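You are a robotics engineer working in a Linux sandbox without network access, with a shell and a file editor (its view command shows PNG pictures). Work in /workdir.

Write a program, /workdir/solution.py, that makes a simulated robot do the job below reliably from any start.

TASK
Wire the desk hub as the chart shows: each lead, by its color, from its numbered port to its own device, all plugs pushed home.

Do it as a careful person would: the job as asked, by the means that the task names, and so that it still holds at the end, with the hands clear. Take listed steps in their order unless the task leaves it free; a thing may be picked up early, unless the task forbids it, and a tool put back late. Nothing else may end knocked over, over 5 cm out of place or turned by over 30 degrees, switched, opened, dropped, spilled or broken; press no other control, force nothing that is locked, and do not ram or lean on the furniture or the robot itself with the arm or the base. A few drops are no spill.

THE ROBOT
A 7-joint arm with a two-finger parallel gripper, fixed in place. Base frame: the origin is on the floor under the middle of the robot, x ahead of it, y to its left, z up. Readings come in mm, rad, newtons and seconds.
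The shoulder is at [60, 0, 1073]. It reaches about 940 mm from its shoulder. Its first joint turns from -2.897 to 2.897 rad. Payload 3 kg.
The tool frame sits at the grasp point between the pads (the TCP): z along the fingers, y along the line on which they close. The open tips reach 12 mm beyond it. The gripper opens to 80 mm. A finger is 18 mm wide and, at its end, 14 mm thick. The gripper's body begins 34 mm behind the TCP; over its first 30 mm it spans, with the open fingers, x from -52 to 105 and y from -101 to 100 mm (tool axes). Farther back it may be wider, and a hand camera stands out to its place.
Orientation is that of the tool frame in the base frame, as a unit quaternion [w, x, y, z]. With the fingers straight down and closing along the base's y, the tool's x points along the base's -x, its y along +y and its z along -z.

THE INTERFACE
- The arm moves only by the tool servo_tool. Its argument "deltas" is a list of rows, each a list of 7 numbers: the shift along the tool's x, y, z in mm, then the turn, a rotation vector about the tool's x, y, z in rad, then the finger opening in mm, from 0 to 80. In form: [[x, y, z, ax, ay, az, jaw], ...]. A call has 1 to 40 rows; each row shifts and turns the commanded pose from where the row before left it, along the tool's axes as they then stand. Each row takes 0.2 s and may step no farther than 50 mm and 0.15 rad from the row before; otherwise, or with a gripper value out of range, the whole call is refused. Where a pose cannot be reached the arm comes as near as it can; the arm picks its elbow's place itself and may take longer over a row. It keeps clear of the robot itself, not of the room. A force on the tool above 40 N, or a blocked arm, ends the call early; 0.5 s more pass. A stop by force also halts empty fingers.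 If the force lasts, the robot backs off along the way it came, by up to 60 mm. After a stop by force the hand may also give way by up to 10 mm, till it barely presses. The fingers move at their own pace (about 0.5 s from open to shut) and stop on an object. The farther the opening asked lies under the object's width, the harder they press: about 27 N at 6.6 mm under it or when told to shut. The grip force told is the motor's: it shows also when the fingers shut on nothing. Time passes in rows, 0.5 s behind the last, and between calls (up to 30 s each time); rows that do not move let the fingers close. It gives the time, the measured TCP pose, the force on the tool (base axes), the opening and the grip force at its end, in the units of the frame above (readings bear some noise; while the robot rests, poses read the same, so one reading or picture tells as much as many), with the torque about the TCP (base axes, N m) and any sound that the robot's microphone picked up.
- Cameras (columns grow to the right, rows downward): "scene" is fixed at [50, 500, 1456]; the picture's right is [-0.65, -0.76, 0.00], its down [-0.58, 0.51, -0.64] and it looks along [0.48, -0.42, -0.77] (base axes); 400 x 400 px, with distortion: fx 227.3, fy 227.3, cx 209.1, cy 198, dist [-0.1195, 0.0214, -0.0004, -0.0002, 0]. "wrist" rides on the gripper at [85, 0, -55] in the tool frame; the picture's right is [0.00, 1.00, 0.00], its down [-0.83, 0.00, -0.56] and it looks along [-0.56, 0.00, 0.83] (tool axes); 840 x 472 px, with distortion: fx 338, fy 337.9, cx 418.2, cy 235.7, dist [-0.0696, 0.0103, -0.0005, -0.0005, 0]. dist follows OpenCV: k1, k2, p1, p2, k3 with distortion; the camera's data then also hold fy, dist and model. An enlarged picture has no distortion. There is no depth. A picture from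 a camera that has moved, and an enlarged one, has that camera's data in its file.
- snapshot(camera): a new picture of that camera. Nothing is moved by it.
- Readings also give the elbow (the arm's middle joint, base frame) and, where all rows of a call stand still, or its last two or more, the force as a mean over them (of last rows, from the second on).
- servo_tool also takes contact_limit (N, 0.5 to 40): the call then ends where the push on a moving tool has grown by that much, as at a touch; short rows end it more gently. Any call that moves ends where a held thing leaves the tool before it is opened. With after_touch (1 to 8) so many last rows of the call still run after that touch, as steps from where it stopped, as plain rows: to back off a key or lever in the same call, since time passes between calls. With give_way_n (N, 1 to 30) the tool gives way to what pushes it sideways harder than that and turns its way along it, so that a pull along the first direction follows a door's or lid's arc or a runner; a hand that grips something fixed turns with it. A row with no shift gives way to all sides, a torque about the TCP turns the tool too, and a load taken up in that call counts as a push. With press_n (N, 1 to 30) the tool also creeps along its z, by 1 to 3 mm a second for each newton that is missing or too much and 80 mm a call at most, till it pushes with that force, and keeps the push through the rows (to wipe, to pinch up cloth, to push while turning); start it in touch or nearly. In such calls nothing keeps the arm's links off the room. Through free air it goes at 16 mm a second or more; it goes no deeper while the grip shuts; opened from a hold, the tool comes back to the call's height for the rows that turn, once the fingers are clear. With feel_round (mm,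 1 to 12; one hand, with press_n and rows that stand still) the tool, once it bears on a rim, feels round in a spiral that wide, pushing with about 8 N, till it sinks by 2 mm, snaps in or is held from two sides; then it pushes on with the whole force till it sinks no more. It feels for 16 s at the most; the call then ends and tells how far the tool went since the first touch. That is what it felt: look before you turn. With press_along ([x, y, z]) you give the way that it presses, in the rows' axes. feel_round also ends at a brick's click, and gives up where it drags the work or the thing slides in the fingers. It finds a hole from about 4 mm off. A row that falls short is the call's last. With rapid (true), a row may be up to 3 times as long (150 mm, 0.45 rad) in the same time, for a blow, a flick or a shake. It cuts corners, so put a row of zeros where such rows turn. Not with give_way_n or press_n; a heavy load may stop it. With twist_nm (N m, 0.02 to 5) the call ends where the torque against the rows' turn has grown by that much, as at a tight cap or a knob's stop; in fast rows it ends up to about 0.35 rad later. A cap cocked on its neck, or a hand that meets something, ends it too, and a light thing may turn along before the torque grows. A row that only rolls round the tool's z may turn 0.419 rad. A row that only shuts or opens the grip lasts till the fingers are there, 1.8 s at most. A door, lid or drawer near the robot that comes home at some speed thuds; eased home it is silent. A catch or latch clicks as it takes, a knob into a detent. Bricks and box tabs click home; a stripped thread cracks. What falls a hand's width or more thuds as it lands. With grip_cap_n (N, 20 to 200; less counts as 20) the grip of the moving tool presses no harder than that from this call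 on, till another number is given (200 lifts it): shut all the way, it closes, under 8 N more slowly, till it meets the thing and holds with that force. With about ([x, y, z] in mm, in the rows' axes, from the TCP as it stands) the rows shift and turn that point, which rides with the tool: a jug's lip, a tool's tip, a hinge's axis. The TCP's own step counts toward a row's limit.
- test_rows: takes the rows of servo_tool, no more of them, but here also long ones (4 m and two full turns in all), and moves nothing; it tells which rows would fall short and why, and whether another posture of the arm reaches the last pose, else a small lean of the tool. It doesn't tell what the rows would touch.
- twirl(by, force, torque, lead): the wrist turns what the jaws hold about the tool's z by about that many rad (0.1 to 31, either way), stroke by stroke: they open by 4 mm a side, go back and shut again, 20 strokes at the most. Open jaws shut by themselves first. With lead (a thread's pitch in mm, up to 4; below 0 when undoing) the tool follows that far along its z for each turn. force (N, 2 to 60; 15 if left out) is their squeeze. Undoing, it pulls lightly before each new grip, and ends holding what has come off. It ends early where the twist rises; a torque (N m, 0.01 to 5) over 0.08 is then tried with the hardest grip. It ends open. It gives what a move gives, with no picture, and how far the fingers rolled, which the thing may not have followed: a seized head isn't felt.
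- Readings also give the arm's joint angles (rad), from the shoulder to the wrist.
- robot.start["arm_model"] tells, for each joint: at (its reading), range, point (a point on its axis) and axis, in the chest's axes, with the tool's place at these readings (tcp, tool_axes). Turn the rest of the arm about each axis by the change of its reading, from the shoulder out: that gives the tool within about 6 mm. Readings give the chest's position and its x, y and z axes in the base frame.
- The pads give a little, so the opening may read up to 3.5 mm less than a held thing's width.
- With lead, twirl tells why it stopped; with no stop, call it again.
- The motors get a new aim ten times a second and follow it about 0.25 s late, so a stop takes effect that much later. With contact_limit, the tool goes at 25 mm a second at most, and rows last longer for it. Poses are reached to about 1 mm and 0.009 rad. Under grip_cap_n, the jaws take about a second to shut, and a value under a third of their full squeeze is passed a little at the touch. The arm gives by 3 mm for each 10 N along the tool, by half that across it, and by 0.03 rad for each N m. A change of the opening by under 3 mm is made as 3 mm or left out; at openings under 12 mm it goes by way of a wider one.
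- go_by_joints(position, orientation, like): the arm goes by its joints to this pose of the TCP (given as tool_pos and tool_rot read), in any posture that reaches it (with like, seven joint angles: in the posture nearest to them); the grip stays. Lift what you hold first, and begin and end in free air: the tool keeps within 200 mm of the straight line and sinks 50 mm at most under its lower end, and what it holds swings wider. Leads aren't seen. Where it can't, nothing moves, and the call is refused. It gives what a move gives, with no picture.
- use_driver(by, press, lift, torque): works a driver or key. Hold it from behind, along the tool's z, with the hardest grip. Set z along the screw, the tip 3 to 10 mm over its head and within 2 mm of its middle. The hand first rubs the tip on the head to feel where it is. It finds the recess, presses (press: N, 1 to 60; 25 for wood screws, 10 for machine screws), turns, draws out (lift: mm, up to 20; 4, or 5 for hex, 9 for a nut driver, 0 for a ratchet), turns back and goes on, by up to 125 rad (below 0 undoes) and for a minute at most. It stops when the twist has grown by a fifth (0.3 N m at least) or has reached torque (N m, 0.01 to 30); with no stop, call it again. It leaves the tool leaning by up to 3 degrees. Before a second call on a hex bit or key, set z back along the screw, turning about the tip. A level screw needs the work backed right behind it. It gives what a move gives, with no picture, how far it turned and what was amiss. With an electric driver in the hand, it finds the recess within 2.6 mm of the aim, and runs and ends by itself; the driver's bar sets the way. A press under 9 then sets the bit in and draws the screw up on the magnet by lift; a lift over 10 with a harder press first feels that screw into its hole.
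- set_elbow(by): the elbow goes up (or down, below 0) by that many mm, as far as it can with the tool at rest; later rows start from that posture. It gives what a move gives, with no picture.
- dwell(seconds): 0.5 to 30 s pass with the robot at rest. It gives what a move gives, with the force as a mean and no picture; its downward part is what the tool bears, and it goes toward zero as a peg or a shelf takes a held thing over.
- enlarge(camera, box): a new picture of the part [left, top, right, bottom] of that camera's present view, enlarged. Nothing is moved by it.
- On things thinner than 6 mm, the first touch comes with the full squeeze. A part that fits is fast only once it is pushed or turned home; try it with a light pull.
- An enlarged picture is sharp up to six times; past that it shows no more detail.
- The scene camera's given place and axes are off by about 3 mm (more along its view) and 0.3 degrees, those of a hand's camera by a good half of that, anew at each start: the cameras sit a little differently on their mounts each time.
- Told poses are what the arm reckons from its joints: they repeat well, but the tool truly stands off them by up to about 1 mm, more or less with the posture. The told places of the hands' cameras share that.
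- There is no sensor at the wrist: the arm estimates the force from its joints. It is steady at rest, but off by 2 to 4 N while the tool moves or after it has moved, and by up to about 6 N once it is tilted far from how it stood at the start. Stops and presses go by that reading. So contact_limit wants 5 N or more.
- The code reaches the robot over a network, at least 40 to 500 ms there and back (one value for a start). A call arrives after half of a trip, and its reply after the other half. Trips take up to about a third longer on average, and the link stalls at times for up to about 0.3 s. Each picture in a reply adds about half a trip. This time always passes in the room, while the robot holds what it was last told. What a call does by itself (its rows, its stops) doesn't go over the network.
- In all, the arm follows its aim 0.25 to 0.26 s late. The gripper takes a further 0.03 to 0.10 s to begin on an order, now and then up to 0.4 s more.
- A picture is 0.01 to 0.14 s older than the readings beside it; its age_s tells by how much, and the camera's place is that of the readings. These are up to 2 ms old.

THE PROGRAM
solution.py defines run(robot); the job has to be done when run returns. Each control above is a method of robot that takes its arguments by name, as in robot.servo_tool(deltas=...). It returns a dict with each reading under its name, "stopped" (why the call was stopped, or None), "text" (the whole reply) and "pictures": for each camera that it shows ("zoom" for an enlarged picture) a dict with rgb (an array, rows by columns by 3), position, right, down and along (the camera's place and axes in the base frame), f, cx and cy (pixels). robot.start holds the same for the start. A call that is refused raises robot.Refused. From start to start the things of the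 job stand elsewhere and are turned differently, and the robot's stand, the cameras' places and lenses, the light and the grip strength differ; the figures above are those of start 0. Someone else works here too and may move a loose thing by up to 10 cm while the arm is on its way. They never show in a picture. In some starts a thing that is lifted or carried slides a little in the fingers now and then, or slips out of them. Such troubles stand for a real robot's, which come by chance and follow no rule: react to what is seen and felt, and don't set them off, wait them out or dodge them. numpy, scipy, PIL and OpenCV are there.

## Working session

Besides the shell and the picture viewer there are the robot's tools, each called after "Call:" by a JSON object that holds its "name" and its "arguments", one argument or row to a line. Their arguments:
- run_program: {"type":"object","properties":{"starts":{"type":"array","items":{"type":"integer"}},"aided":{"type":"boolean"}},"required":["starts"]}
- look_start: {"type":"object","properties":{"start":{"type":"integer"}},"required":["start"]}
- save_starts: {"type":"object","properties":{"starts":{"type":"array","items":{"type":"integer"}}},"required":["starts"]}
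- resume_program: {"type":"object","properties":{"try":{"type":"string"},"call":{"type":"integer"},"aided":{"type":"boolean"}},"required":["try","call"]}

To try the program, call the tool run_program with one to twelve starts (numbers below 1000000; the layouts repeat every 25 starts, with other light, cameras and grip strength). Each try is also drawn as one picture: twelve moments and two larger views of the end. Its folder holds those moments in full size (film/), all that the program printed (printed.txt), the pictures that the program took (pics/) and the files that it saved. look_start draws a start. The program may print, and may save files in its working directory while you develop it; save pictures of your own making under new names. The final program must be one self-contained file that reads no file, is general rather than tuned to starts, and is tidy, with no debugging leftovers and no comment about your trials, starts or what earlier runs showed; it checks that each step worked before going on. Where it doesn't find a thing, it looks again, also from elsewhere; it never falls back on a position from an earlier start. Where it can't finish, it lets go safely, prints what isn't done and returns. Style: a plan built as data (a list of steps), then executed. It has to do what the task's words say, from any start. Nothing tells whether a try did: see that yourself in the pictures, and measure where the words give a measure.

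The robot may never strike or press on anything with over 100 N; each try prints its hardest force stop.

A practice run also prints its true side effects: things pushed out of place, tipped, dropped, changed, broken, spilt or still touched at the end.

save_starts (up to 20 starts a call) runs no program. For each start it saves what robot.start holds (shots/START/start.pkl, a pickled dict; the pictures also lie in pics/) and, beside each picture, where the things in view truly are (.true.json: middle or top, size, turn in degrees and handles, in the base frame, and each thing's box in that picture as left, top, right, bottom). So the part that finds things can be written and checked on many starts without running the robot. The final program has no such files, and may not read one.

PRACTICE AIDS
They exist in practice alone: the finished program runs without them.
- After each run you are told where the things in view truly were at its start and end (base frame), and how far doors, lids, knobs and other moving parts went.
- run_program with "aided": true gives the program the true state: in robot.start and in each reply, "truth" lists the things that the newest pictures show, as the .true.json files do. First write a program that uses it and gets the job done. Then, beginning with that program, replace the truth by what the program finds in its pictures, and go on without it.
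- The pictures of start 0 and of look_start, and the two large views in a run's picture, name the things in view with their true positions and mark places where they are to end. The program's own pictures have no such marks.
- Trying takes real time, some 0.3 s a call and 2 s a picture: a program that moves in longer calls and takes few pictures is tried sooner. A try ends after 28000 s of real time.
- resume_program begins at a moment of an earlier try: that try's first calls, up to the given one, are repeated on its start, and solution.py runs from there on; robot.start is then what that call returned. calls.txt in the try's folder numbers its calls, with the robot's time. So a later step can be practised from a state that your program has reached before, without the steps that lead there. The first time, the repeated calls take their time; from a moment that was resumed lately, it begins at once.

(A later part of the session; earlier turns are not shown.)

```bash
cd /workdir && wc -l src/*.py && cat src/g_job.py
```

```text
  219 src/a_base.py
   58 src/b2_fit.py
   31 src/b_rig.py
   62 src/c_chart.py
   36 src/d2_hand.py
  107 src/d3_map.py
  198 src/d_leads.py
  146 src/e_arm.py
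  202 src/f_grip.py
  542 src/g_job.py
  113 src/z_dev.py
 1714 total


# ---------------------------------------------------------------- the plan


@dataclass(frozen=True)
class Connect:
    """Push a lead's plug home in a socket."""
    color: str
    socket: Socket

    def __str__(self):
        return f"{self.color} lead into {self.socket.name}"

    @property
    def plug(self):
        return self.color, self.socket.end


@dataclass(frozen=True)
class SetAside:
    """Lay the plug of a later step where no cord will come to lie on it."""
    step: Connect
    place: Pose


def future_cord(sockets):
    """The places over which a lead will run once it joins two sockets."""
    t, (a, b) = np.linspace(0, 1, 60)[:, None], (cord_start(level_pose(s.centre)) for s in sockets)
    arcs = [a + (b - a) * t * (0.6 + 0.4 * t * (3 - 2 * t)) - 4 * t * (1 - t) * [depth, 0] for depth in range(20, 200, 10)]
    arc = min(arcs, key=lambda arc: abs(np.linalg.norm(np.diff(arc, axis=0), axis=1).sum() - CORD_LENGTH))
    return np.vstack([np.linspace(a * [0, 1], a, 8, endpoint=False), arc, np.linspace(b, b * [0, 1], 8)[1:]])


def hindrance(cord, plug):
    """How much a cord would hinder taking a plug; most where it runs along it."""
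    x, y, _ = plug.pose.inverse().apply(np.c_[cord, np.zeros(len(cord))]).T
    lengths = np.hypot(np.gradient(x), np.gradient(y)) + 2 * np.abs(np.gradient(x))
    return np.sum(lengths * np.exp(-((x + 18) / 32) ** 2 - (y / 28) ** 2)) / 50


def order_steps(wiring, plugs):
    """The connections, in an order that lays few cords over waiting plugs and carries no plug across its fellow."""
    covers = {(a, b): sum(hindrance(future_cord(wiring[a]), plug) for plug in plugs.values() if plug.color == b)
              for a, b in permutations(wiring, 2)}
    steps = []
    for color in min(permutations(wiring), key=lambda order: sum(covers[pair] for pair in combinations(order, 2))):
        right, left = sorted(wiring[color], key=lambda socket: socket.y)
        ys = [plug.pose.p[1] for plug in plugs.values() if plug.color == color] or [0]
        leftward = left.y + right.y > 2 * np.mean(ys)
        steps += [Connect(color, socket) for socket in ((left, right) if leftward else (right, left))]
    return steps


def half_lead(pose):
    """The places that a loose plug and the straight cord behind it cover."""
    parts = grid([0, -15, -30], [-7, 7], [0]), grid(np.arange(-40, -200, -8), [0], [0])
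    return pose.apply(np.vstack([part.reshape(-1, 3) for part in parts]))[:, :2]


def nearest(points, others):
    return np.linalg.norm(np.reshape(points, (-1, 1, 2)) - np.reshape(others, (-1, 2)), axis=-1).min(initial=np.inf)


def swung(pose, socket):
    """A loose plug's pose once the lead's other end is in a socket: it stays where it is, but turns away from there."""
    away = middle_of(pose) - socket.centre
    bend = np.arccos(min(np.linalg.norm(away[:2]) / (CORD_LENGTH + 100), 1))
    yaw = np.sign(away[1]) * max(abs(heading(away)) - bend, 0)
    return pose_about(middle_of(pose), np.clip(yaw, -1.5, 1.5))


def place_options(arm, step, pose, other_socket, cords, others):
    """Where a step's plug may wait for its turn, with the cost of each place.

    By then these cords are laid, the other loose plugs have these poses, and the lead's other end may be in a socket.
    """
    lying, waiting = [half_lead(other) for other in others], [middle_of(other)[:2] for other in others]
    middles = grid(np.arange(-225, -50, 15), pose.p[1] + np.arange(-120, 121, 15), [PLUG_HEIGHT / 2]).reshape(-1, 3)
    middles = middles[(middles[:, 1] > -335) & (np.linalg.norm(middles - middle_of(pose), axis=1) > 25)]
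    options = []
    for place in [pose] + [pose_about(middle, np.clip(pose.yaw, -0.3, 0.3)) for middle in middles]:
        middle = middle_of(place)[:2]
        cost = (max((54 if other_socket else 42) - nearest(middle, cords), 0) ** 2 / 40
                + max(34 - nearest(middle, lying), 0) ** 2 / 40 + max(30 - nearest(half_lead(place), waiting), 0) / 5)
        if place is not pose:
            cost += 1.5 + np.linalg.norm(place.p - pose.p) / 100 + max(-195 - middle[0], 0) / 20
        options.append((cost, place))

    def will_do(place):
        poses = [place, swung(place, other_socket).shifted(x=15)] if other_socket else [place]
        return all(can_take(arm, taken, step.socket) for taken in poses)

    best = sorted(options[1:], key=lambda option: option[0])[:70]
    return [(options[0][0] + 8 * (not will_do(pose)), pose)] + [option for option in best if will_do(option[1])]


def plan_asides(arm, steps, plugs):
    """Which plugs have to be moved first, and where to, so that each lies free when its turn comes."""
    poses, asides = {key: on_desk(plug.pose) for key, plug in plugs.items()}, []
    leads = list(zip(steps[::2], steps[1::2]))
    for turn, lead in reversed(list(enumerate(leads))):
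        if any(step.plug not in poses for step in lead):
            continue
        cords = [future_cord([step.socket for step in earlier]) for earlier in leads[:turn]]
        others = [pose for key, pose in poses.items() if key[0] != lead[0].color]
        now = [poses[step.plug] for step in lead]
        side = np.sign(now[0].inverse().apply(now[1].p)[1])

        def cost(pair):
            (cost_a, a), (cost_b, b) = pair
            spacing = min(side * a.inverse().apply(middle_of(b))[1], -side * b.inverse().apply(middle_of(a))[1])
            return cost_a + cost_b + max(50 - spacing, 0) ** 2 / 30 + max(np.linalg.norm(a.p - b.p) - 110, 0) / 15

        pair = min(product(*(place_options(arm, step, pose, socket, cords, others)
                             for step, pose, socket in zip(lead, now, (None, lead[0].socket)))), key=cost)
        moves = [(nearest(middle_of(place)[:2], half_lead(now[1 - i])), SetAside(lead[i], place))
                 for i, (_, place) in enumerate(pair) if place is not now[i]]
        for _, aside in sorted(moves, key=lambda move: -move[0]):
            asides.append(aside)
            poses[aside.step.plug] = aside.place
    return asides


def make_plan(arm, wiring, plugs):
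    steps = order_steps(wiring, plugs)
    return plan_asides(arm, steps, plugs) + steps


# ---------------------------------------------------------------- the job


class Job:
    def __init__(self, robot):
        self.arm = Arm(robot)
        self.plugs = {}  # Each loose plug, by color and end, as it was last seen.
        self.pushed = set()  # Steps whose plug has been at its socket.
        self.seated = set()  # Those of them that are done.
        self.setbacks = Counter()  # Per step, how often its plug was too hard to get at.
        self.pulled = defaultdict(list)  # Per step, the places where its cord was taken to free the plug.
        self.pops_checked = 0

    @property
    def filled(self):
        return [step.socket for step in self.seated]

    # Getting to know the desk.

    def find_rig(self):
        """Look around for the hub, then measure the row of sockets; True once the arm works in rig axes."""
        arm = self.arm
        arm.leave_mast()
        start = heading(arm.pose.p - SHOULDER)
        for turn in (None, 20, -25, 50, -60, -95, -130, 90):
            if turn is None:
                view = View(arm.robot.start["pictures"]["wrist"])
            else:
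                azimuth = np.clip(start + np.radians(turn) * (1 if start >= 0 else -1), -2.3, 1.8)
                arm.frame = STILL
                arm.travel(hand_round_base(azimuth, 400, 1063, 10))
                view = arm.picture()
            contrast, rough = spot_hub(view)
            if contrast > 0.18 and self.measure_rig(rough):
                return True
        return False

    def measure_rig(self, rough):
        arm = self.arm
        arm.frame = rough
        stations = [(-150, 0, 240, 0, 20), (-110, 230, 140, 0, 20), (-110, 110, 140, -35, 20), (-110, 0, 140, 0, 20),
                    (-110, -110, 140, 35, 20), (-110, -230, 140, 0, 20)]
        views = []
        for x, y, z, yaw, tilt in stations:
            arm.travel(hand_pose([x, y, z], np.radians(yaw), tilt))
            views.append(arm.picture())
        shift, darkness = search_rig([view.moved(rough) for view in views[1::2]])
        if darkness < 0.25:
            return False
        arm.frame = rough @ shift
        for _ in range(2):
            arm.frame, arm.mount, seen = fit_rig(views, arm.frame, arm.mount)
        return len(seen) >= 10

    def read_wiring(self):
        for x, y, z, tilt in ((-190, 0, 330, 40), (-130, 50, 330, 42), (-130, -50, 300, 45), (-220, 0, 360, 35)):
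            self.arm.travel(hand_pose([x, y, z], 0, tilt))
            wiring = read_chart(self.arm.look())
            if wiring:
                return wiring
        return None

    def look_from(self, x, y, z, target_x):
        """A view of the desk with the camera at about this place, moved into the arm's range if need be."""
        arm = self.arm
        outward = np.r_[(arm.frame.R.T @ (arm.frame.apply([x, y, z]) - SHOULDER))[:2], 0]
        ways = (outward / np.linalg.norm(outward), np.array([0, 1, 0]))
        for shift, way in product(sorted(range(-300, 200, 10), key=abs), ways):
            place = [x, y, z] + shift * way
            tilt = np.clip(np.degrees(np.arctan2(target_x - place[0], z)) - 24, -15, 25)
            station = hand_pose(place, 0, tilt) @ level_pose(-CAMERA_PLACE)
            station = station.shifted(z=max(0, 155 - station.p[2]) if station.p[0] > -70 else 0)
            if station.apply([[0, 0, 0], [0, 0, -WRIST_BACK]])[:, 0].max() < 15 and arm.reaches(station, 15):
                arm.travel(station)
                break
        return arm.look()

    def sweep(self, rows, lanes):
        """Views of the desk from high up, row by row."""
        if self.arm.jaw < 70:
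            self.arm.set_jaw(80)
        lanes = sorted(lanes, reverse=bool(self.arm.pose.p[1] > np.mean(lanes)))
        return [LeadView(self.look_from(x, y, 285, x + 100), self.filled)
                for i, x in enumerate(rows) for y in lanes[::(-1) ** i]]

    def survey(self, rows):
        """Look over the whole desk and note where the loose plugs are; returns the views."""
        looks = self.sweep(rows, np.linspace(-320, 380, 6))
        for color in COLORS:
            self.note_plugs(looks, color, WORK_LOW, WORK_HIGH)
        return looks

    def note_plugs(self, looks, color, low, high):
        """Find a lead's loose plugs, tell them apart by width and former place, and return them."""
        loose = [(color, end) for end in PLUG_WIDTHS if all(step.plug != (color, end) for step in self.seated)]
        plugs = loose and find_plugs(looks, color, [PLUG_WIDTHS[end] for _, end in loose], low, high)[:len(loose)]
        if not plugs:
            return {}

        def doubt(plug, key):
            moved = np.linalg.norm(plug.pose.p - self.plugs[key].pose.p) if key in self.plugs else np.inf
            return abs(plug.width - PLUG_WIDTHS[key[1]]) + min(moved / 15, 1.5)

        pairs = zip(*linear_sum_assignment([[doubt(plug, key) for key in loose] for plug in plugs]))
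        found = {loose[j]: plugs[i] for i, j in pairs}
        self.plugs.update(found)
        return found

    def expect(self, step, pose):
        """Note where a step's plug should lie after it was moved."""
        self.plugs[step.plug] = Plug(step.color, on_desk(pose), step.socket.plug_width, 0.0)

    def locate(self, step):
        """Look closely at a step's plug, or search the desk for it; returns it, or None, and the last views."""
        survey = None
        for _ in range(5):
            if step.plug not in self.plugs:
                if survey:
                    break
                survey = self.survey((-150, -320))
                continue
            x, y, _ = place = middle_of(self.plugs[step.plug].pose)
            side = 90 if self.arm.pose.p[1] > y else -90
            looks = [LeadView(self.look_from(x + dx, y + dy, 205, x - 5), self.filled)
                     for dx, dy in ((-115, side), (-30, 0), (-115, -side))]
            plug = self.note_plugs(looks, step.color, *desk_round(place, 180)).get(step.plug)
            if not plug:
                del self.plugs[step.plug]
            elif np.linalg.norm(middle_of(plug.pose) - place) < 45:
                return plug, looks
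        return None, survey or looks

    def other_end(self, step):
        """The pose of the other plug of a step's lead, or None if it isn't known."""
        poses = [level_pose(done.socket.centre) for done in self.seated if done.color == step.color]
        poses += [plug.pose for key, plug in self.plugs.items() if key[0] == step.color and key != step.plug]
        return poses[0] if poses else None

    def check_seats(self):
        """Look at the plugs that were put in; strike off those that are gone and push home those that came loose."""
        sounds = self.arm.sounds
        self.pops_checked = sounds["pop"]
        lanes = np.linspace(-255, 255, 4)[::-1 if self.arm.pose.p[1] > 0 else 1]
        gaps = {}
        for lane in lanes:
            steps = [step for step in self.pushed if min(lanes, key=lambda y: abs(y - step.socket.y + 1)) == lane]
            if steps:
                look = LeadView(self.look_from(-55, lane, 225, -30))
                gaps.update({step: stand_out(look, step.color, step.socket) for step in steps})
        present = {step for step, gap in gaps.items() if gap is not None}
        for step in self.seated - present:
            self.expect(step, level_pose([-40, step.socket.y, 0]))
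        self.seated = present
        for step in sorted(present, key=gaps.get, reverse=True)[:3]:
            snap_missing = sounds["snap"] - sounds["pop"] < len(self.seated)
            if gaps[step] > (1.5 if snap_missing else 5.5):
                self.reseat(step, min(gaps[step], 8))
        return gaps

    # The steps.

    def set_aside(self, aside):
        """One attempt at moving a plug to its waiting place; True if it is seen to lie there already."""
        step, place = aside.step, aside.place
        plug, looks = self.locate(step)
        if plug and np.linalg.norm(middle_of(plug.pose) - middle_of(place)) < 18:
            return True
        taken = self.take(step, plug, looks, lambda hold: has_access(self.arm, place @ hold.hand, 28, self.filled))
        if taken:
            self.lay_down(step, taken[0], place, ASIDE_Z)
        return False

    def connect(self, step):
        """One attempt at a connection: take the plug and push it home, or else bring it to a better place."""
        plug, looks = self.locate(step)
        taken = self.take(step, plug, looks, lambda hold: hold.shallow or seat_pose(self.arm, step.socket, hold))
        if not taken:
            return False
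        hold, place = taken
        if hold.shallow or not self.plug_in(step, hold):
            desk = DeskMap(looks, step.color, plug, self.other_end(step))
            self.lay_down(step, hold, free_place(self.arm, desk, step.socket, hold, self.filled) or place, CARRY_Z)
            return False
        self.seated.add(step)
        del self.plugs[step.plug]
        self.let_go(step.socket.plug_width + 5)
        return True

    # Getting at a plug.

    def take(self, step, plug, looks, suits):
        """Grip a plug with a hold that suits; returns the hold and the plug's pose, or None with the hand clear."""
        arm, width = self.arm, step.socket.plug_width
        if not plug:
            self.free_plug(step, None, looks, np.inf)
            return None
        place, middle = on_desk(plug.pose), middle_of(plug.pose)
        clutter, bulky = DeskMap(looks, step.color, plug, None, *desk_round(middle, 110)).round_plug()
        options = grip_options(width, shallow_cost=0 if self.setbacks[step] == 1 else 8)
        hold, opening, crowd = choose_grip(arm, place, options, clutter, bulky, self.filled, suits)
        if crowd + 1.5 * self.setbacks[step] > 3 + 2 * len(self.pulled[step]):
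            looks = looks + self.sweep([-320], middle[1] + np.array([-140, 0, 140]))
            if self.free_plug(step, plug, looks, crowd) or not hold:
                return None
        if self.hover(place @ hold.hand, opening) and self.is_still_there(plug) and self.grasp(place @ hold.hand):
            x, _, z = place.inverse().apply(arm.pose.p)
            hold = replace(hold, back=-x, above=z, yaw=0.0)
            if self.holds(width):
                self.setbacks[step] = 0
                if is_covered(plug, hold, clutter):
                    place = place @ level_pose([-32, 0, 0])
                    arm.push(arm.aim.shifted(*place.R @ [-32, 0, 1.5]), step=8, contact_limit=TUG)
                return hold, place
        self.setbacks[step] += 1
        self.let_go(opening, warily=True)
        return None

    def free_plug(self, step, plug, looks, crowd):
        """Pull a crowded plug by its cord to where it can be taken; False if no way is worth it.

        A plug that is hidden is traced from the lead's other end.
        """
        desk = DeskMap(looks, step.color, plug, self.other_end(step))
        if not plug and not desk.fellow:
            return False
        pose, cord = (plug.pose, desk.trace(plug.pose)) if plug else desk.trace_back()
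        worth = min(2 + 1.5 * crowd, 18) + 6 * self.setbacks[step]
        pull = choose_pull(self.arm, desk, pose, cord, self.filled, self.pulled[step], worth)
        if not pull:
            self.setbacks[step] += np.isinf(crowd)
            return False
        self.setbacks[step] = 0
        self.pulled[step].append(pull.start.apply([0, 0, 12])[:2])
        self.expect(step, self.draw_cord(pull) @ pose)
        return True

    def draw_cord(self, pull):
        """Take a cord and draw it along; returns the motion that its plug is likely to have made."""
        arm, motion = self.arm, STILL
        if self.hover(pull.start, CORD_OPENING) and self.grasp(pull.start) and 0.8 < arm.width < 7:
            arm.push(pull.start.shifted(z=8), pull.end.shifted(z=8), step=5, contact_limit=0.8 * TUG)
            motion = on_desk(arm.pose) @ on_desk(pull.start).inverse()
            arm.push(arm.aim.shifted(z=-5), contact_limit=6)
        self.let_go(CORD_OPENING, warily=True)
        return motion

    def hover(self, hand, opening):
        self.arm.travel(hand.shifted(z=130))
        self.arm.jaw = opening
        return self.arm.move(hand.shifted(z=65))

    def is_still_there(self, plug):
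        top = plug.pose.apply(grid(np.linspace(-BODY_LENGTH + 4, -4, 6), [-3, 0, 3], [5]))
        look = LeadView(self.arm.look())
        mask, weight, _ = look.view.sample(top, look.evidence(plug.color)).T
        return (weight * (1 - mask)).mean() < 0.4

    def grasp(self, hand):
        """Lower the fingers to a pose on the desk and shut them; False if they didn't get there."""
        arm = self.arm
        if not arm.move(hand.shifted(z=16), step=15, within=1.2):
            return False
        arm.push(hand, step=2, contact_limit=6)
        lacking = arm.pose.p[2] - hand.p[2]
        if lacking > 2.8:
            return False
        if arm.reading["stopped"]:
            arm.push(hand.shifted(z=max(lacking, 0) + 0.6))
        arm.set_jaw(0)
        return True

    def holds(self, width):
        return abs(self.arm.width + PAD_GIVE - width) < 1.25

    def lay_down(self, step, hold, place, height):
        """Carry the held plug to a place, with the TCP at this height, and let it go there."""
        arm, hand = self.arm, place @ hold.hand
        if arm.width > 1:
            self.carry(arm.aim.shifted(z=height - arm.aim.p[2]), hand.shifted(z=height - hand.p[2]))
            arm.push(arm.aim.shifted(z=hand.p[2] + 0.5 - arm.aim.p[2]), step=4, contact_limit=6)
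        self.expect(step, arm.pose @ hold.hand.inverse())
        self.let_go(max(arm.width + 8, 14))

    def let_go(self, opening, warily=False):
        """Open the fingers and draw the hand up and away from the faces; warily where a cord may have caught on them."""
        arm, limit = self.arm, {"contact_limit": 20} if warily else {}
        arm.set_jaw(max(opening, arm.width))
        up = arm.aim.shifted(x=-8 if arm.aim.p[2] > SOCKET_Z else 0, z=30)
        arm.move(up, step=10, **limit)
        arm.move(Pose(np.array([min(up.p[0] - 20, -70), up.p[1], 150]), up.R), **limit)
        arm.set_jaw(80)

    # Putting a plug in.

    def carry(self, *poses):
        """Take the held plug along a path; False if it slips out or its cord holds it back."""
        arm = self.arm
        for pose in poses:
            for _ in range(3):
                start = arm.aim
                if arm.move(pose, step=20, contact_limit=TUG):
                    break
                if arm.width < 9:
                    return False
                if np.linalg.norm(arm.force) > 0.8 * TUG:
                    arm.push(between(arm.aim, start, min(1, 30 / (apart(arm.aim, start)[0] + 1))), step=10)
            else:
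                return False
        return True

    def way_over(self, step, start, goal):
        """The hand's poses between two places; high, as far as the cord allows, where other plugs wait below."""
        fellow, way = self.other_end(step) or start, [start]
        ys = start.p[1], goal.p[1], fellow.p[1]
        if any(min(ys) - 20 < plug.pose.p[1] < max(ys) + 20 and plug.color != step.color for plug in self.plugs.values()):
            for pose in (between(start, goal, share) for share in (0.25, 0.5, 0.75, 1)):
                span = np.linalg.norm(pose.p[:2] - cord_start(fellow))
                height = np.sqrt(np.clip((CORD_LENGTH - 40) ** 2 - span ** 2, CARRY_Z ** 2, HIGH_Z ** 2))
                way.append(pose.shifted(z=height - CARRY_Z))
        return [start] + [pose for pose in way[1:] if self.arm.reaches(pose)] + [goal]

    def plug_in(self, step, hold):
        """Carry the held plug to its socket and push it home; True once it has snapped in."""
        arm, socket = self.arm, step.socket
        seat = seat_pose(arm, socket, hold) or level_pose(socket.centre)
        raised = Pose(np.array([min(arm.aim.p[0], -85), arm.aim.p[1], CARRY_Z]), arm.aim.R)
        before = seat.shifted(x=-65) @ hold.hand
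        way = self.way_over(step, raised, before.shifted(z=CARRY_Z - before.p[2]))
        if not self.carry(arm.aim.shifted(z=14), *way, seat.shifted(x=-33, z=22) @ hold.hand):
            return False
        for attempt in range(3):
            if not (self.carry(seat.shifted(x=-33, z=-7) @ hold.hand) and self.holds(socket.plug_width)):
                break
            home = self.line_up(step, seat, hold)
            if not home:
                break
            arm.move(home.shifted(x=-socket.tip - 4), step=8, within=0.7)
            self.pushed.add(step)
            if self.push_home(home, feel=attempt > 0):
                return True
            arm.push(arm.aim.shifted(x=-25), step=4)
        if arm.width > 1:
            arm.move(arm.aim.shifted(x=-30, z=20), step=12, contact_limit=TUG)
        return False

    def line_up(self, step, seat, hold):
        """The hand's pose with the plug home, from a close-up of plug and socket; None if the plug is held askew."""
        arm, socket = self.arm, step.socket
        view, expected = arm.look(HAND_BOX), arm.pose @ hold.hand.inverse()
        held, middle = fit_held_plug(view, step.color, socket, expected), sight_socket(view, socket, 3.0)
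        if not held:
            return None
        slip = expected.inverse() @ held
        home = Pose(seat.p if middle is None else (seat.p + 2 * middle) / 3, seat.R) @ held.inverse() @ arm.pose
        straight = abs(slip.p[0]) < 8 and abs(slip.p[2]) < 4 and apart(slip, STILL)[1] < np.radians(12)
        return home if straight and clearance(home, socket.plug_width) > 0.5 else None

    def push_home(self, home, feel):
        """Push the held plug straight in, after feeling for the socket if so told; True once it snaps."""
        arm, snaps, rest = self.arm, self.arm.sounds["snap"], self.arm.force[0]
        if feel:
            arm.feel_round(10)
        for depth in (6, 11):
            push = max(rest - arm.force[0], 0)
            if push < 27:
                arm.push(Pose(np.r_[home.p[0] + depth, arm.aim.p[1:]], home.R), step=2, contact_limit=32 - push)
            if arm.sounds["snap"] > snaps:
                break
        if arm.force[0] < -7:
            arm.push(arm.aim.shifted(x=0.17 * (arm.force[0] + 5)))
        return arm.sounds["snap"] > snaps

    def reseat(self, step, gap):
        """Take a plug that stands out of its socket and push it home."""
        arm, hold = self.arm, Hold(26, 8, 29)
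        opening = step.socket.plug_width + (5 if step.socket in PORTS else 18)
        home = (seat_pose(arm, step.socket, hold) or level_pose(step.socket.centre)) @ hold.hand
        arm.travel(home.shifted(x=-45, z=110))
        arm.jaw = opening
        if arm.move(home.shifted(x=-gap - 5, z=35)) and arm.move(home.shifted(x=-gap), step=4, contact_limit=6):
            arm.set_jaw(0)
            if self.holds(step.socket.plug_width):
                self.push_home(home, feel=False)
        self.let_go(opening)

    def execute(self, plan):
        """Go through the plan, coming back to connections that failed or came undone; returns those still open."""
        for aside in (step for step in plan if isinstance(step, SetAside)):
            any(self.set_aside(aside) for _ in range(3))
        waiting = connections = [step for step in plan if isinstance(step, Connect)]
        failures = Counter()
        for _ in range(2 * len(connections)):
            step = min(waiting, key=failures.__getitem__)
            done = any(self.connect(step) for _ in range(5))
            failures[step] += not done
            if not done or self.arm.sounds["pop"] > self.pops_checked or len(self.seated) == len(connections):
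                self.check_seats()
            waiting = [step for step in connections if step not in self.seated]
            if all(failures[step] >= 3 for step in waiting):
                break
        return waiting


def run(robot):
    job = Job(robot)
    wiring = job.find_rig() and job.read_wiring()
    if not wiring:
        print("Not done: the hub or its chart was not found; no lead is plugged in.")
        return
    job.survey([-255])
    missing = job.execute(make_plan(job.arm, wiring, job.plugs))
    job.look_from(-230, 0, 330, -60)
    print("Not done: " + "; ".join(map(str, missing)) if missing else "All six leads are plugged in.")
```

```bash
cd /workdir && cat src/f_grip.py src/d3_map.py
```

```text
# ---------------------------------------------------------------- choosing a grip


@dataclass(frozen=True)
class Hold:
    """Where the TCP is in a plug's axes: so far behind its front, so far above its axis, tilted by degrees.

    A shallow hold takes only the plug's upper half: enough to carry it, but not to push it home.
    """
    back: float
    above: float
    tilt: float
    yaw: float = 0.0
    shallow: bool = False

    @property
    def hand(self):
        return hand_pose([-self.back, 0, self.above], self.yaw, self.tilt)


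def deepest(tilt):
    """The TCP's height with the fingertips just over the desk."""
    return 12 * np.cos(np.radians(tilt)) + 9 * abs(np.sin(np.radians(tilt))) + 0.9


def desk_hold(back, tilt, yaw=0.0, shallow=False):
    return Hold(back, deepest(tilt) - PLUG_HEIGHT / 2 + OVER_CORDS * shallow, tilt, yaw, shallow)


def on_desk(pose):
    return level_pose([*pose.p[:2], PLUG_HEIGHT / 2], pose.yaw)


def hand_points(opening):
    """Points all over the hand and between its fingers, in tool axes."""
    parts = [grid([-20, -10, 0, 10, 20], np.linspace(-101, 101, 21), [-34, -50, -66, -82]),
             grid([-52, -40, -27], [-17, 0, 17], [-45, -57, -70, -82]),
             grid([-44, 44], [-44, 0, 44], [-108, -135, -160]),
             grid([77, 95, 107], [-12, 12], [-48, -77])]
    for z, outer in ((12, 14), (2, 14), (-8, 15), (-16, 24), (-24, 34), (-32, 42)):
        parts.append(grid([-9, 0, 9], np.linspace(-1, 1, 9) * (opening / 2 + outer), [z]))
    return np.vstack([part.reshape(-1, 3) for part in parts])


def clearance(hand, opening, seated=()):
    """The hand's least distance from the boxes and from the plugs that sit in these sockets."""
    x, y, z = hand.apply(hand_points(opening)).T
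    gaps = [np.max([-x, np.abs(y - middle) - half, z - height], 0) for middle, half, height in BOXES]
    gaps += [np.max([-x - 45, np.abs(y - s.y) - s.plug_width / 2, z - SOCKET_Z - 6], 0) + 2 for s in seated]
    return np.min(gaps)


def has_access(arm, hand, opening, seated):
    """Whether the hand can come straight down to a pose."""
    return arm.reaches(hand) and all(clearance(hand.shifted(z=z), opening, seated) >= 4 for z in (0, 15, 30))


def crowding(hand, opening, clutter):
    """How much of the clutter the fingers would meet or come close to on their way down to a pose."""
    tips = level_pose(hand.apply([0, 0, 12]), hand.yaw)
    x, y, z = tips.inverse().apply(clutter).T
    lean = -z * (tips.R[:, 0] @ hand.R[:, 2])
    lengthwise = np.maximum(x - np.maximum(lean, 0), np.minimum(lean, 0) - x) - 9
    gaps = np.maximum(lengthwise, np.abs(y) - opening / 2 - np.interp(z, [20, 44], [FINGER_THICKNESS, 42]))
    return np.interp(gaps, [-1, 0, 5], [1, 0.3, 0]).sum() * MAP_CELL ** 2 / 10


def seat_pose(arm, socket, hold):
    """A plug's pose in a socket, or None where the hand can't put it there with this hold.

    A round plug is rolled about its axis where that brings it within reach.
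    """
    for roll in range(0, 31, 2) if socket.size[0] == socket.size[1] else [0]:
        seat = Pose(socket.centre, turn_about(0, np.sign(socket.y) * np.radians(roll)))
        if arm.stretch(seat.shifted(x=3) @ hold.hand) < MOST_STRETCH:
            fits = hold.tilt < 35 and clearance(level_pose(socket.centre) @ hold.hand, socket.plug_width) >= 3
            return seat if fits else None
    return None


def can_take(arm, plug_pose, socket, seated=()):
    """Whether a plug that lies free at this pose can be gripped so that it goes into its socket."""
    holds = (desk_hold(back, tilt) for back, tilt in product((20, 28), TILTS))
    return any(has_access(arm, plug_pose @ hold.hand, 24, seated) and seat_pose(arm, socket, hold) for hold in holds)


def grip_options(width, shallow_cost):
    """Each hold and opening for a plug, with what it costs on a bare desk."""
    for back, tilt, degrees, gap in product((15, 17, 20, 23, 26, 28, 30), TILTS, (0, -12, 12, -26, 26), (6, 10, 14)):
        cost = abs(back - 20) * (1 + abs(degrees) / 26) / 5 + abs(degrees) / 6 + (14 - gap) / 8
        yaw = np.radians(degrees)
        opening = (width + 18 * abs(np.sin(yaw))) / np.cos(yaw) + gap
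        yield cost + abs(tilt - 20) / 10, desk_hold(back, tilt, yaw), opening
        if back < 25:
            yield cost + shallow_cost + tilt / 12, desk_hold(back, tilt, yaw, shallow=True), opening


def choose_grip(arm, plug_pose, options, clutter, bulky, seated, suits):
    """The best option whose hold suits its purpose: the hold, its opening and its crowding (endless if none suits)."""
    raised = clutter[clutter[:, 2] > 2 * OVER_CORDS]

    def crowd_of(hold, opening):
        hand = plug_pose @ hold.hand
        if not hold.shallow:
            return crowding(hand, opening, clutter) + crowding(hand, opening, bulky)
        between_fingers = crowding(hand, opening - 2 * FINGER_THICKNESS, raised)
        return 0.1 * crowding(hand, opening, raised) + 0.4 * between_fingers + 2 * crowding(hand, opening, bulky)

    grips = [(cost, hold, opening, crowd_of(hold, opening)) for cost, hold, opening in options]
    for _, hold, opening, crowd in sorted(grips, key=lambda grip: grip[0] + 3 * grip[3]):
        if suits(replace(hold, yaw=0.0)) and has_access(arm, plug_pose @ hold.hand, opening, seated):
            return hold, opening, crowd
    return None, 0.0, np.inf


def is_covered(plug, hold, clutter):
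    """Whether a cord lies over the plug in front of the fingers."""
    x, y, _ = plug.pose.inverse().apply(clutter).T
    return ((x > -hold.back) & (x < 10) & (np.abs(y) < plug.width / 2)).sum() > 3


# ---------------------------------------------------------------- freeing a plug


@dataclass(frozen=True)
class Pull:
    """A way to move a plug that can't well be gripped: where the hand takes its cord and where it lets go."""
    cost: float
    start: Pose
    end: Pose


def place_costs(desk, middles):
    """How ill a plug with its middle at these places, whichever way it points, could be taken."""
    x, y = np.moveaxis(middles, -1, 0)
    astray = np.max([x + 120, -250 - x, -320 - y, y - 400], 0)
    taut = np.maximum(desk.span(middles) - CORD_LENGTH + 20, 0)
    return np.maximum(48 - desk.room(middles), 0) ** 2 / 60 + np.maximum(astray, 0) / 3 + taut ** 2 / 200


def free_place(arm, desk, socket, hold, seated):
    """A good place near its socket to lay a held plug down, or None."""
    middles = grid(np.arange(-230, -90, 10), np.arange(-320, 401, 10)).reshape(-1, 2)
    costs = place_costs(desk, middles) + np.linalg.norm(middles - socket.centre[:2], axis=1) / 80
    places = (pose_about([*middle, PLUG_HEIGHT / 2], 0) for middle in middles[np.argsort(costs)[:80]])
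    return next((place for place in places
                 if has_access(arm, place @ hold.hand, 28, seated) and can_take(arm, place, socket, seated)), None)


def crossings(desk, starts, ends, margin):
    """For what length straight ways come within a margin of the other leads."""
    ways = starts + (ends - starts) * np.linspace(0, 1, 40)[:, None, None]
    seen = (ways > WORK_LOW).all(-1)
    return ((desk.room(ways) < margin) & seen).mean(0) * np.linalg.norm(ends - starts, axis=-1)


def hand_on_cord(place, yaw, tilt):
    return hand_pose([*place - 12 * np.sin(np.radians(tilt)) * unit(yaw), deepest(tilt)], yaw, tilt)


def pull_options(desk, cord, index, middle):
    """Where a cord, held at one of its places, may be drawn: the cost, the end of the way and the plug's turn.

    The plug, with its middle at the given place, trails like a rod.
    """
    shifts = grid(*[np.arange(-232.5, 233, 15)] * 2).reshape(-1, 2)
    distances, ends, rod = np.linalg.norm(shifts, axis=1), cord[index] + shifts, middle - cord[index]
    length = np.linalg.norm(rod)
    skew = wrap(heading(rod) - heading(-shifts))
    turns = 2 * np.arctan(np.tan(skew / 2) * np.exp(-distances / length)) - skew
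    middles = ends + length * unit(heading(rod) + turns)
    slack = CORD_LENGTH - index * CORD_STEP - desk.span(ends)
    costs = (place_costs(desk, middles) + distances / 40 + np.abs(skew) + np.maximum(60 - slack, 0) / 10
             + crossings(desk, cord[index], ends, 20) / 10 + crossings(desk, middle, middles, 6) / 15)
    possible = ((np.abs(skew) < 1.8) & (distances > 35) & (ends[:, 0] < -60) & (crossings(desk, cord[index], ends, 12) == 0)
                & ((slack > 25) | (desk.span(ends) < desk.span(cord[index]))))
    return [(costs[i], ends[i], turns[i]) for i in np.argsort(costs) if possible[i]][:25]


def choose_pull(arm, desk, plug_pose, cord, seated, tried, limit):
    """The best way to free a plug by pulling its cord; None if none costs less than the limit."""
    best = None
    for index in range(3, min(len(cord) - 2, 45), 2):
        place, along = cord[index], heading(cord[index - 2] - cord[index + 2])
        clutter = desk.round_cord(cord[max(index - 7, 0):index + 8])
        hands = [hand_on_cord(place, yaw, tilt) for tilt in (0, 12, -12) for yaw in (along, along + np.pi)]
        hands = [hand for hand in hands if has_access(arm, hand, CORD_OPENING, seated)]
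        if not hands or not desk.lies_flat(place):
            continue
        repeats = sum(np.exp(-np.sum((old - place) ** 2) / 300) for old in tried)
        base = index / 8 + 3 * crowding(hands[0], CORD_OPENING + 6, clutter) + 4 * repeats
        for cost, end, turn in pull_options(desk, cord, index, middle_of(plug_pose)[:2]) if base < limit else ():
            if base + cost >= limit:
                break
            pulls = (Pull(base + cost, hand, hand_on_cord(end, hand.yaw + turn, tilt))
                     for tilt in (0, 14, -14, -25) for hand in hands if max(abs(hand.yaw), abs(hand.yaw + turn)) < 2.2)
            pull = next((pull for pull in pulls if has_access(arm, pull.end, CORD_OPENING, seated)), None)
            if pull:
                limit, best = pull.cost, pull
    return best


# ---------------------------------------------------------------- mapping the cords


def desk_round(place, reach):
    """The corners of the searched part of the desk within reach of a place."""
    return np.maximum(place[:2] - reach, WORK_LOW), np.minimum(place[:2] + reach, WORK_HIGH)


def cord_start(plug_pose):
    return plug_pose.apply([-BODY_LENGTH - RELIEF_LENGTH, 0, 0])[:2]


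class DeskMap:
    """What lies on or over the desk round a lead that is to be taken; its plug, if known, is left out.

    The lead's other plug has the pose fellow, if that is known.
    """

    def __init__(self, looks, color, plug, fellow, low=WORK_LOW, high=WORK_HIGH):
        self.plug, self.fellow, self.low = plug, fellow, np.array(low)
        points = grid(*(np.arange(a, b, MAP_CELL) for a, b in zip(low, high)), MAP_HEIGHTS)
        own = COLORS.index(color)
        votes = np.zeros((len(COLORS) + 3, *points.shape[:-1]), np.uint8)  # Unseen, bare, the plug, then each color.
        for look in looks:
            off_plug = np.ones_like(look.known)
            if plug:
                blank_out(off_plug, look.view, plug.pose, plug_parts(plug.width, 2.0))
            masks = [cv2.dilate(look.masks[name], np.ones((3, 3))) for name in COLORS]
            layers = [np.zeros_like(off_plug), off_plug * (np.max(masks, 0) < 0.5), (1 - off_plug) / 2]
            layers += [mask * off_plug if name in (color, "white") else mask for name, mask in zip(COLORS, masks)]
            labels = np.uint8(np.where(look.known > 0.5, np.argmax(layers, 0), 0))
            labels = sample(labels, look.view.project(points), cv2.INTER_NEAREST)
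            votes += labels == np.arange(len(votes)).reshape(-1, 1, 1, 1)
        empty, colored = votes[1] + votes[2] * (MAP_HEIGHTS > PLUG_HEIGHT), votes[3:]
        taken = (colored >= 2) & (4 * empty <= colored.sum(0))
        if plug:
            x, y, z = np.moveaxis(plug.pose.inverse().apply(points), -1, 0)
            taken &= ~((x < 1) & (x > -BODY_LENGTH - 1) & (np.abs(y) < plug.width / 2 + 1) & (z < PLUG_HEIGHT / 2 + 1))
        self.places = points[:, :, 0, :2]
        self.own, self.foreign = taken[own], np.delete(taken, own, 0).any(0)
        in_sight = sum(look.view.sample(points[:, :, 0], look.known) > 0.5 for look in looks) >= 2
        at_fellow = np.linalg.norm(self.places - middle_of(fellow)[:2], axis=-1) < 20 if fellow else False
        things = ndimage.binary_opening(self.foreign.any(-1) | self.own.any(-1) & at_fellow, np.ones((2, 2)))
        self._room = np.float32(ndimage.distance_transform_edt(np.pad(in_sight & ~things, 1))[1:-1, 1:-1] * MAP_CELL)

    def _at(self, image, places):
        return sample(np.float32(image), ((places - self.low) / MAP_CELL)[..., ::-1])

    def _tops(self, taken):
        return np.c_[self.places[taken.any(-1)], (taken[taken.any(-1)] * MAP_HEIGHTS).max(-1)]

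    def room(self, places):
        """How far these places are from the other leads and plugs, and from what can't be seen."""
        return self._at(self._room, places)

    def span(self, places):
        """How far these places are from where the cord leaves the lead's other plug."""
        return np.linalg.norm(places - (cord_start(self.fellow) if self.fellow else places), axis=-1)

    def round_plug(self):
        """The tops of all that is near the plug, but for the cord right behind it, and of its bulky parts alone."""
        x, y = np.moveaxis((self.places - self.plug.pose.p[:2]) @ turn_about(2, self.plug.pose.yaw)[:2, :2], -1, 0)
        own = self.own.copy()
        own[(x < -BODY_LENGTH) & (x > -75) & (np.abs(y) < 1 - x / 8), :5] = False
        taken = (own | self.foreign) & (np.hypot(x, y) < 100)[..., None]
        bulky = ndimage.binary_opening(taken[..., 1:3].all(-1), np.ones((4, 4)))
        return self._tops(taken), self._tops(taken & bulky[..., None])

    def round_cord(self, stretch):
        """The tops of all that is near a stretch of the lead's cord, but for that stretch."""
        near = np.abs(self.places - stretch.mean(0)).max(-1) < 60
        own = self.own & near[..., None]
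        own[near, :5] &= np.linalg.norm(self.places[near][:, None] - stretch, axis=-1).min(1)[:, None] > 8
        return self._tops(own | self.foreign & near[..., None])

    def lies_flat(self, places):
        return self._at(cv2.blur(np.float32(self.own[..., :2].any(-1)), (3, 3)), places) > 0.6

    def trace(self, plug_pose):
        """The course of the lead's cord, a place each CORD_STEP, from one of its plugs on as far as it shows."""
        layers = ((self.own[..., :2], 1.0), (self.own, 0.75), (self.foreign, 0.4))
        shown = np.max([weight * cv2.GaussianBlur(np.float32(taken.any(-1)), (0, 0), 1.3) for taken, weight in layers], 0)
        turns = np.radians([-22, -12, -5, 0, 5, 12, 22])
        paths, yaws = cord_start(plug_pose)[None, None], np.array([plug_pose.yaw + np.pi])
        scores, best = np.zeros(1), (0.0, paths[0])
        for _ in range(round(CORD_LENGTH / CORD_STEP)):
            yaws = yaws[:, None] + turns
            places = paths[:, -1, None] + CORD_STEP * unit(yaws)
            fresh = (np.linalg.norm(places[:, :, None] - paths[:, None, :-3], axis=-1) > 6).all(-1)
            scores = (scores[:, None] + fresh * self._at(shown, places) - 0.42 - 2 * turns ** 2).ravel()
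            places, yaws, order = places.reshape(-1, 2), yaws.ravel(), np.argsort(-scores)
            firsts = np.unique(np.c_[places / 2, yaws / 0.15].round()[order], axis=0, return_index=True)[1]
            keep = order[np.sort(firsts)[:250]]
            paths = np.concatenate([paths[keep // len(turns)], places[keep, None]], 1)
            scores, yaws = scores[keep], yaws[keep]
            best = max(best, (scores[0], paths[0]), key=lambda entry: entry[0])
        return best[1]

    def trace_back(self):
        """The likely pose of a hidden plug and the course of its cord, from the lead's other plug."""
        cord = self.trace(self.fellow)
        yaw = heading(cord[-1] - cord[-5]) if len(cord) > 4 else self.fellow.yaw + np.pi
        hidden = CORD_STEP * np.arange(1, CORD_LENGTH / CORD_STEP + 2 - len(cord))
        cord = np.vstack([cord, cord[-1] + hidden[:, None] * unit(yaw)])[::-1]
        return level_pose([*cord[0] + (BODY_LENGTH + RELIEF_LENGTH) * unit(yaw), 0], yaw), cord
```

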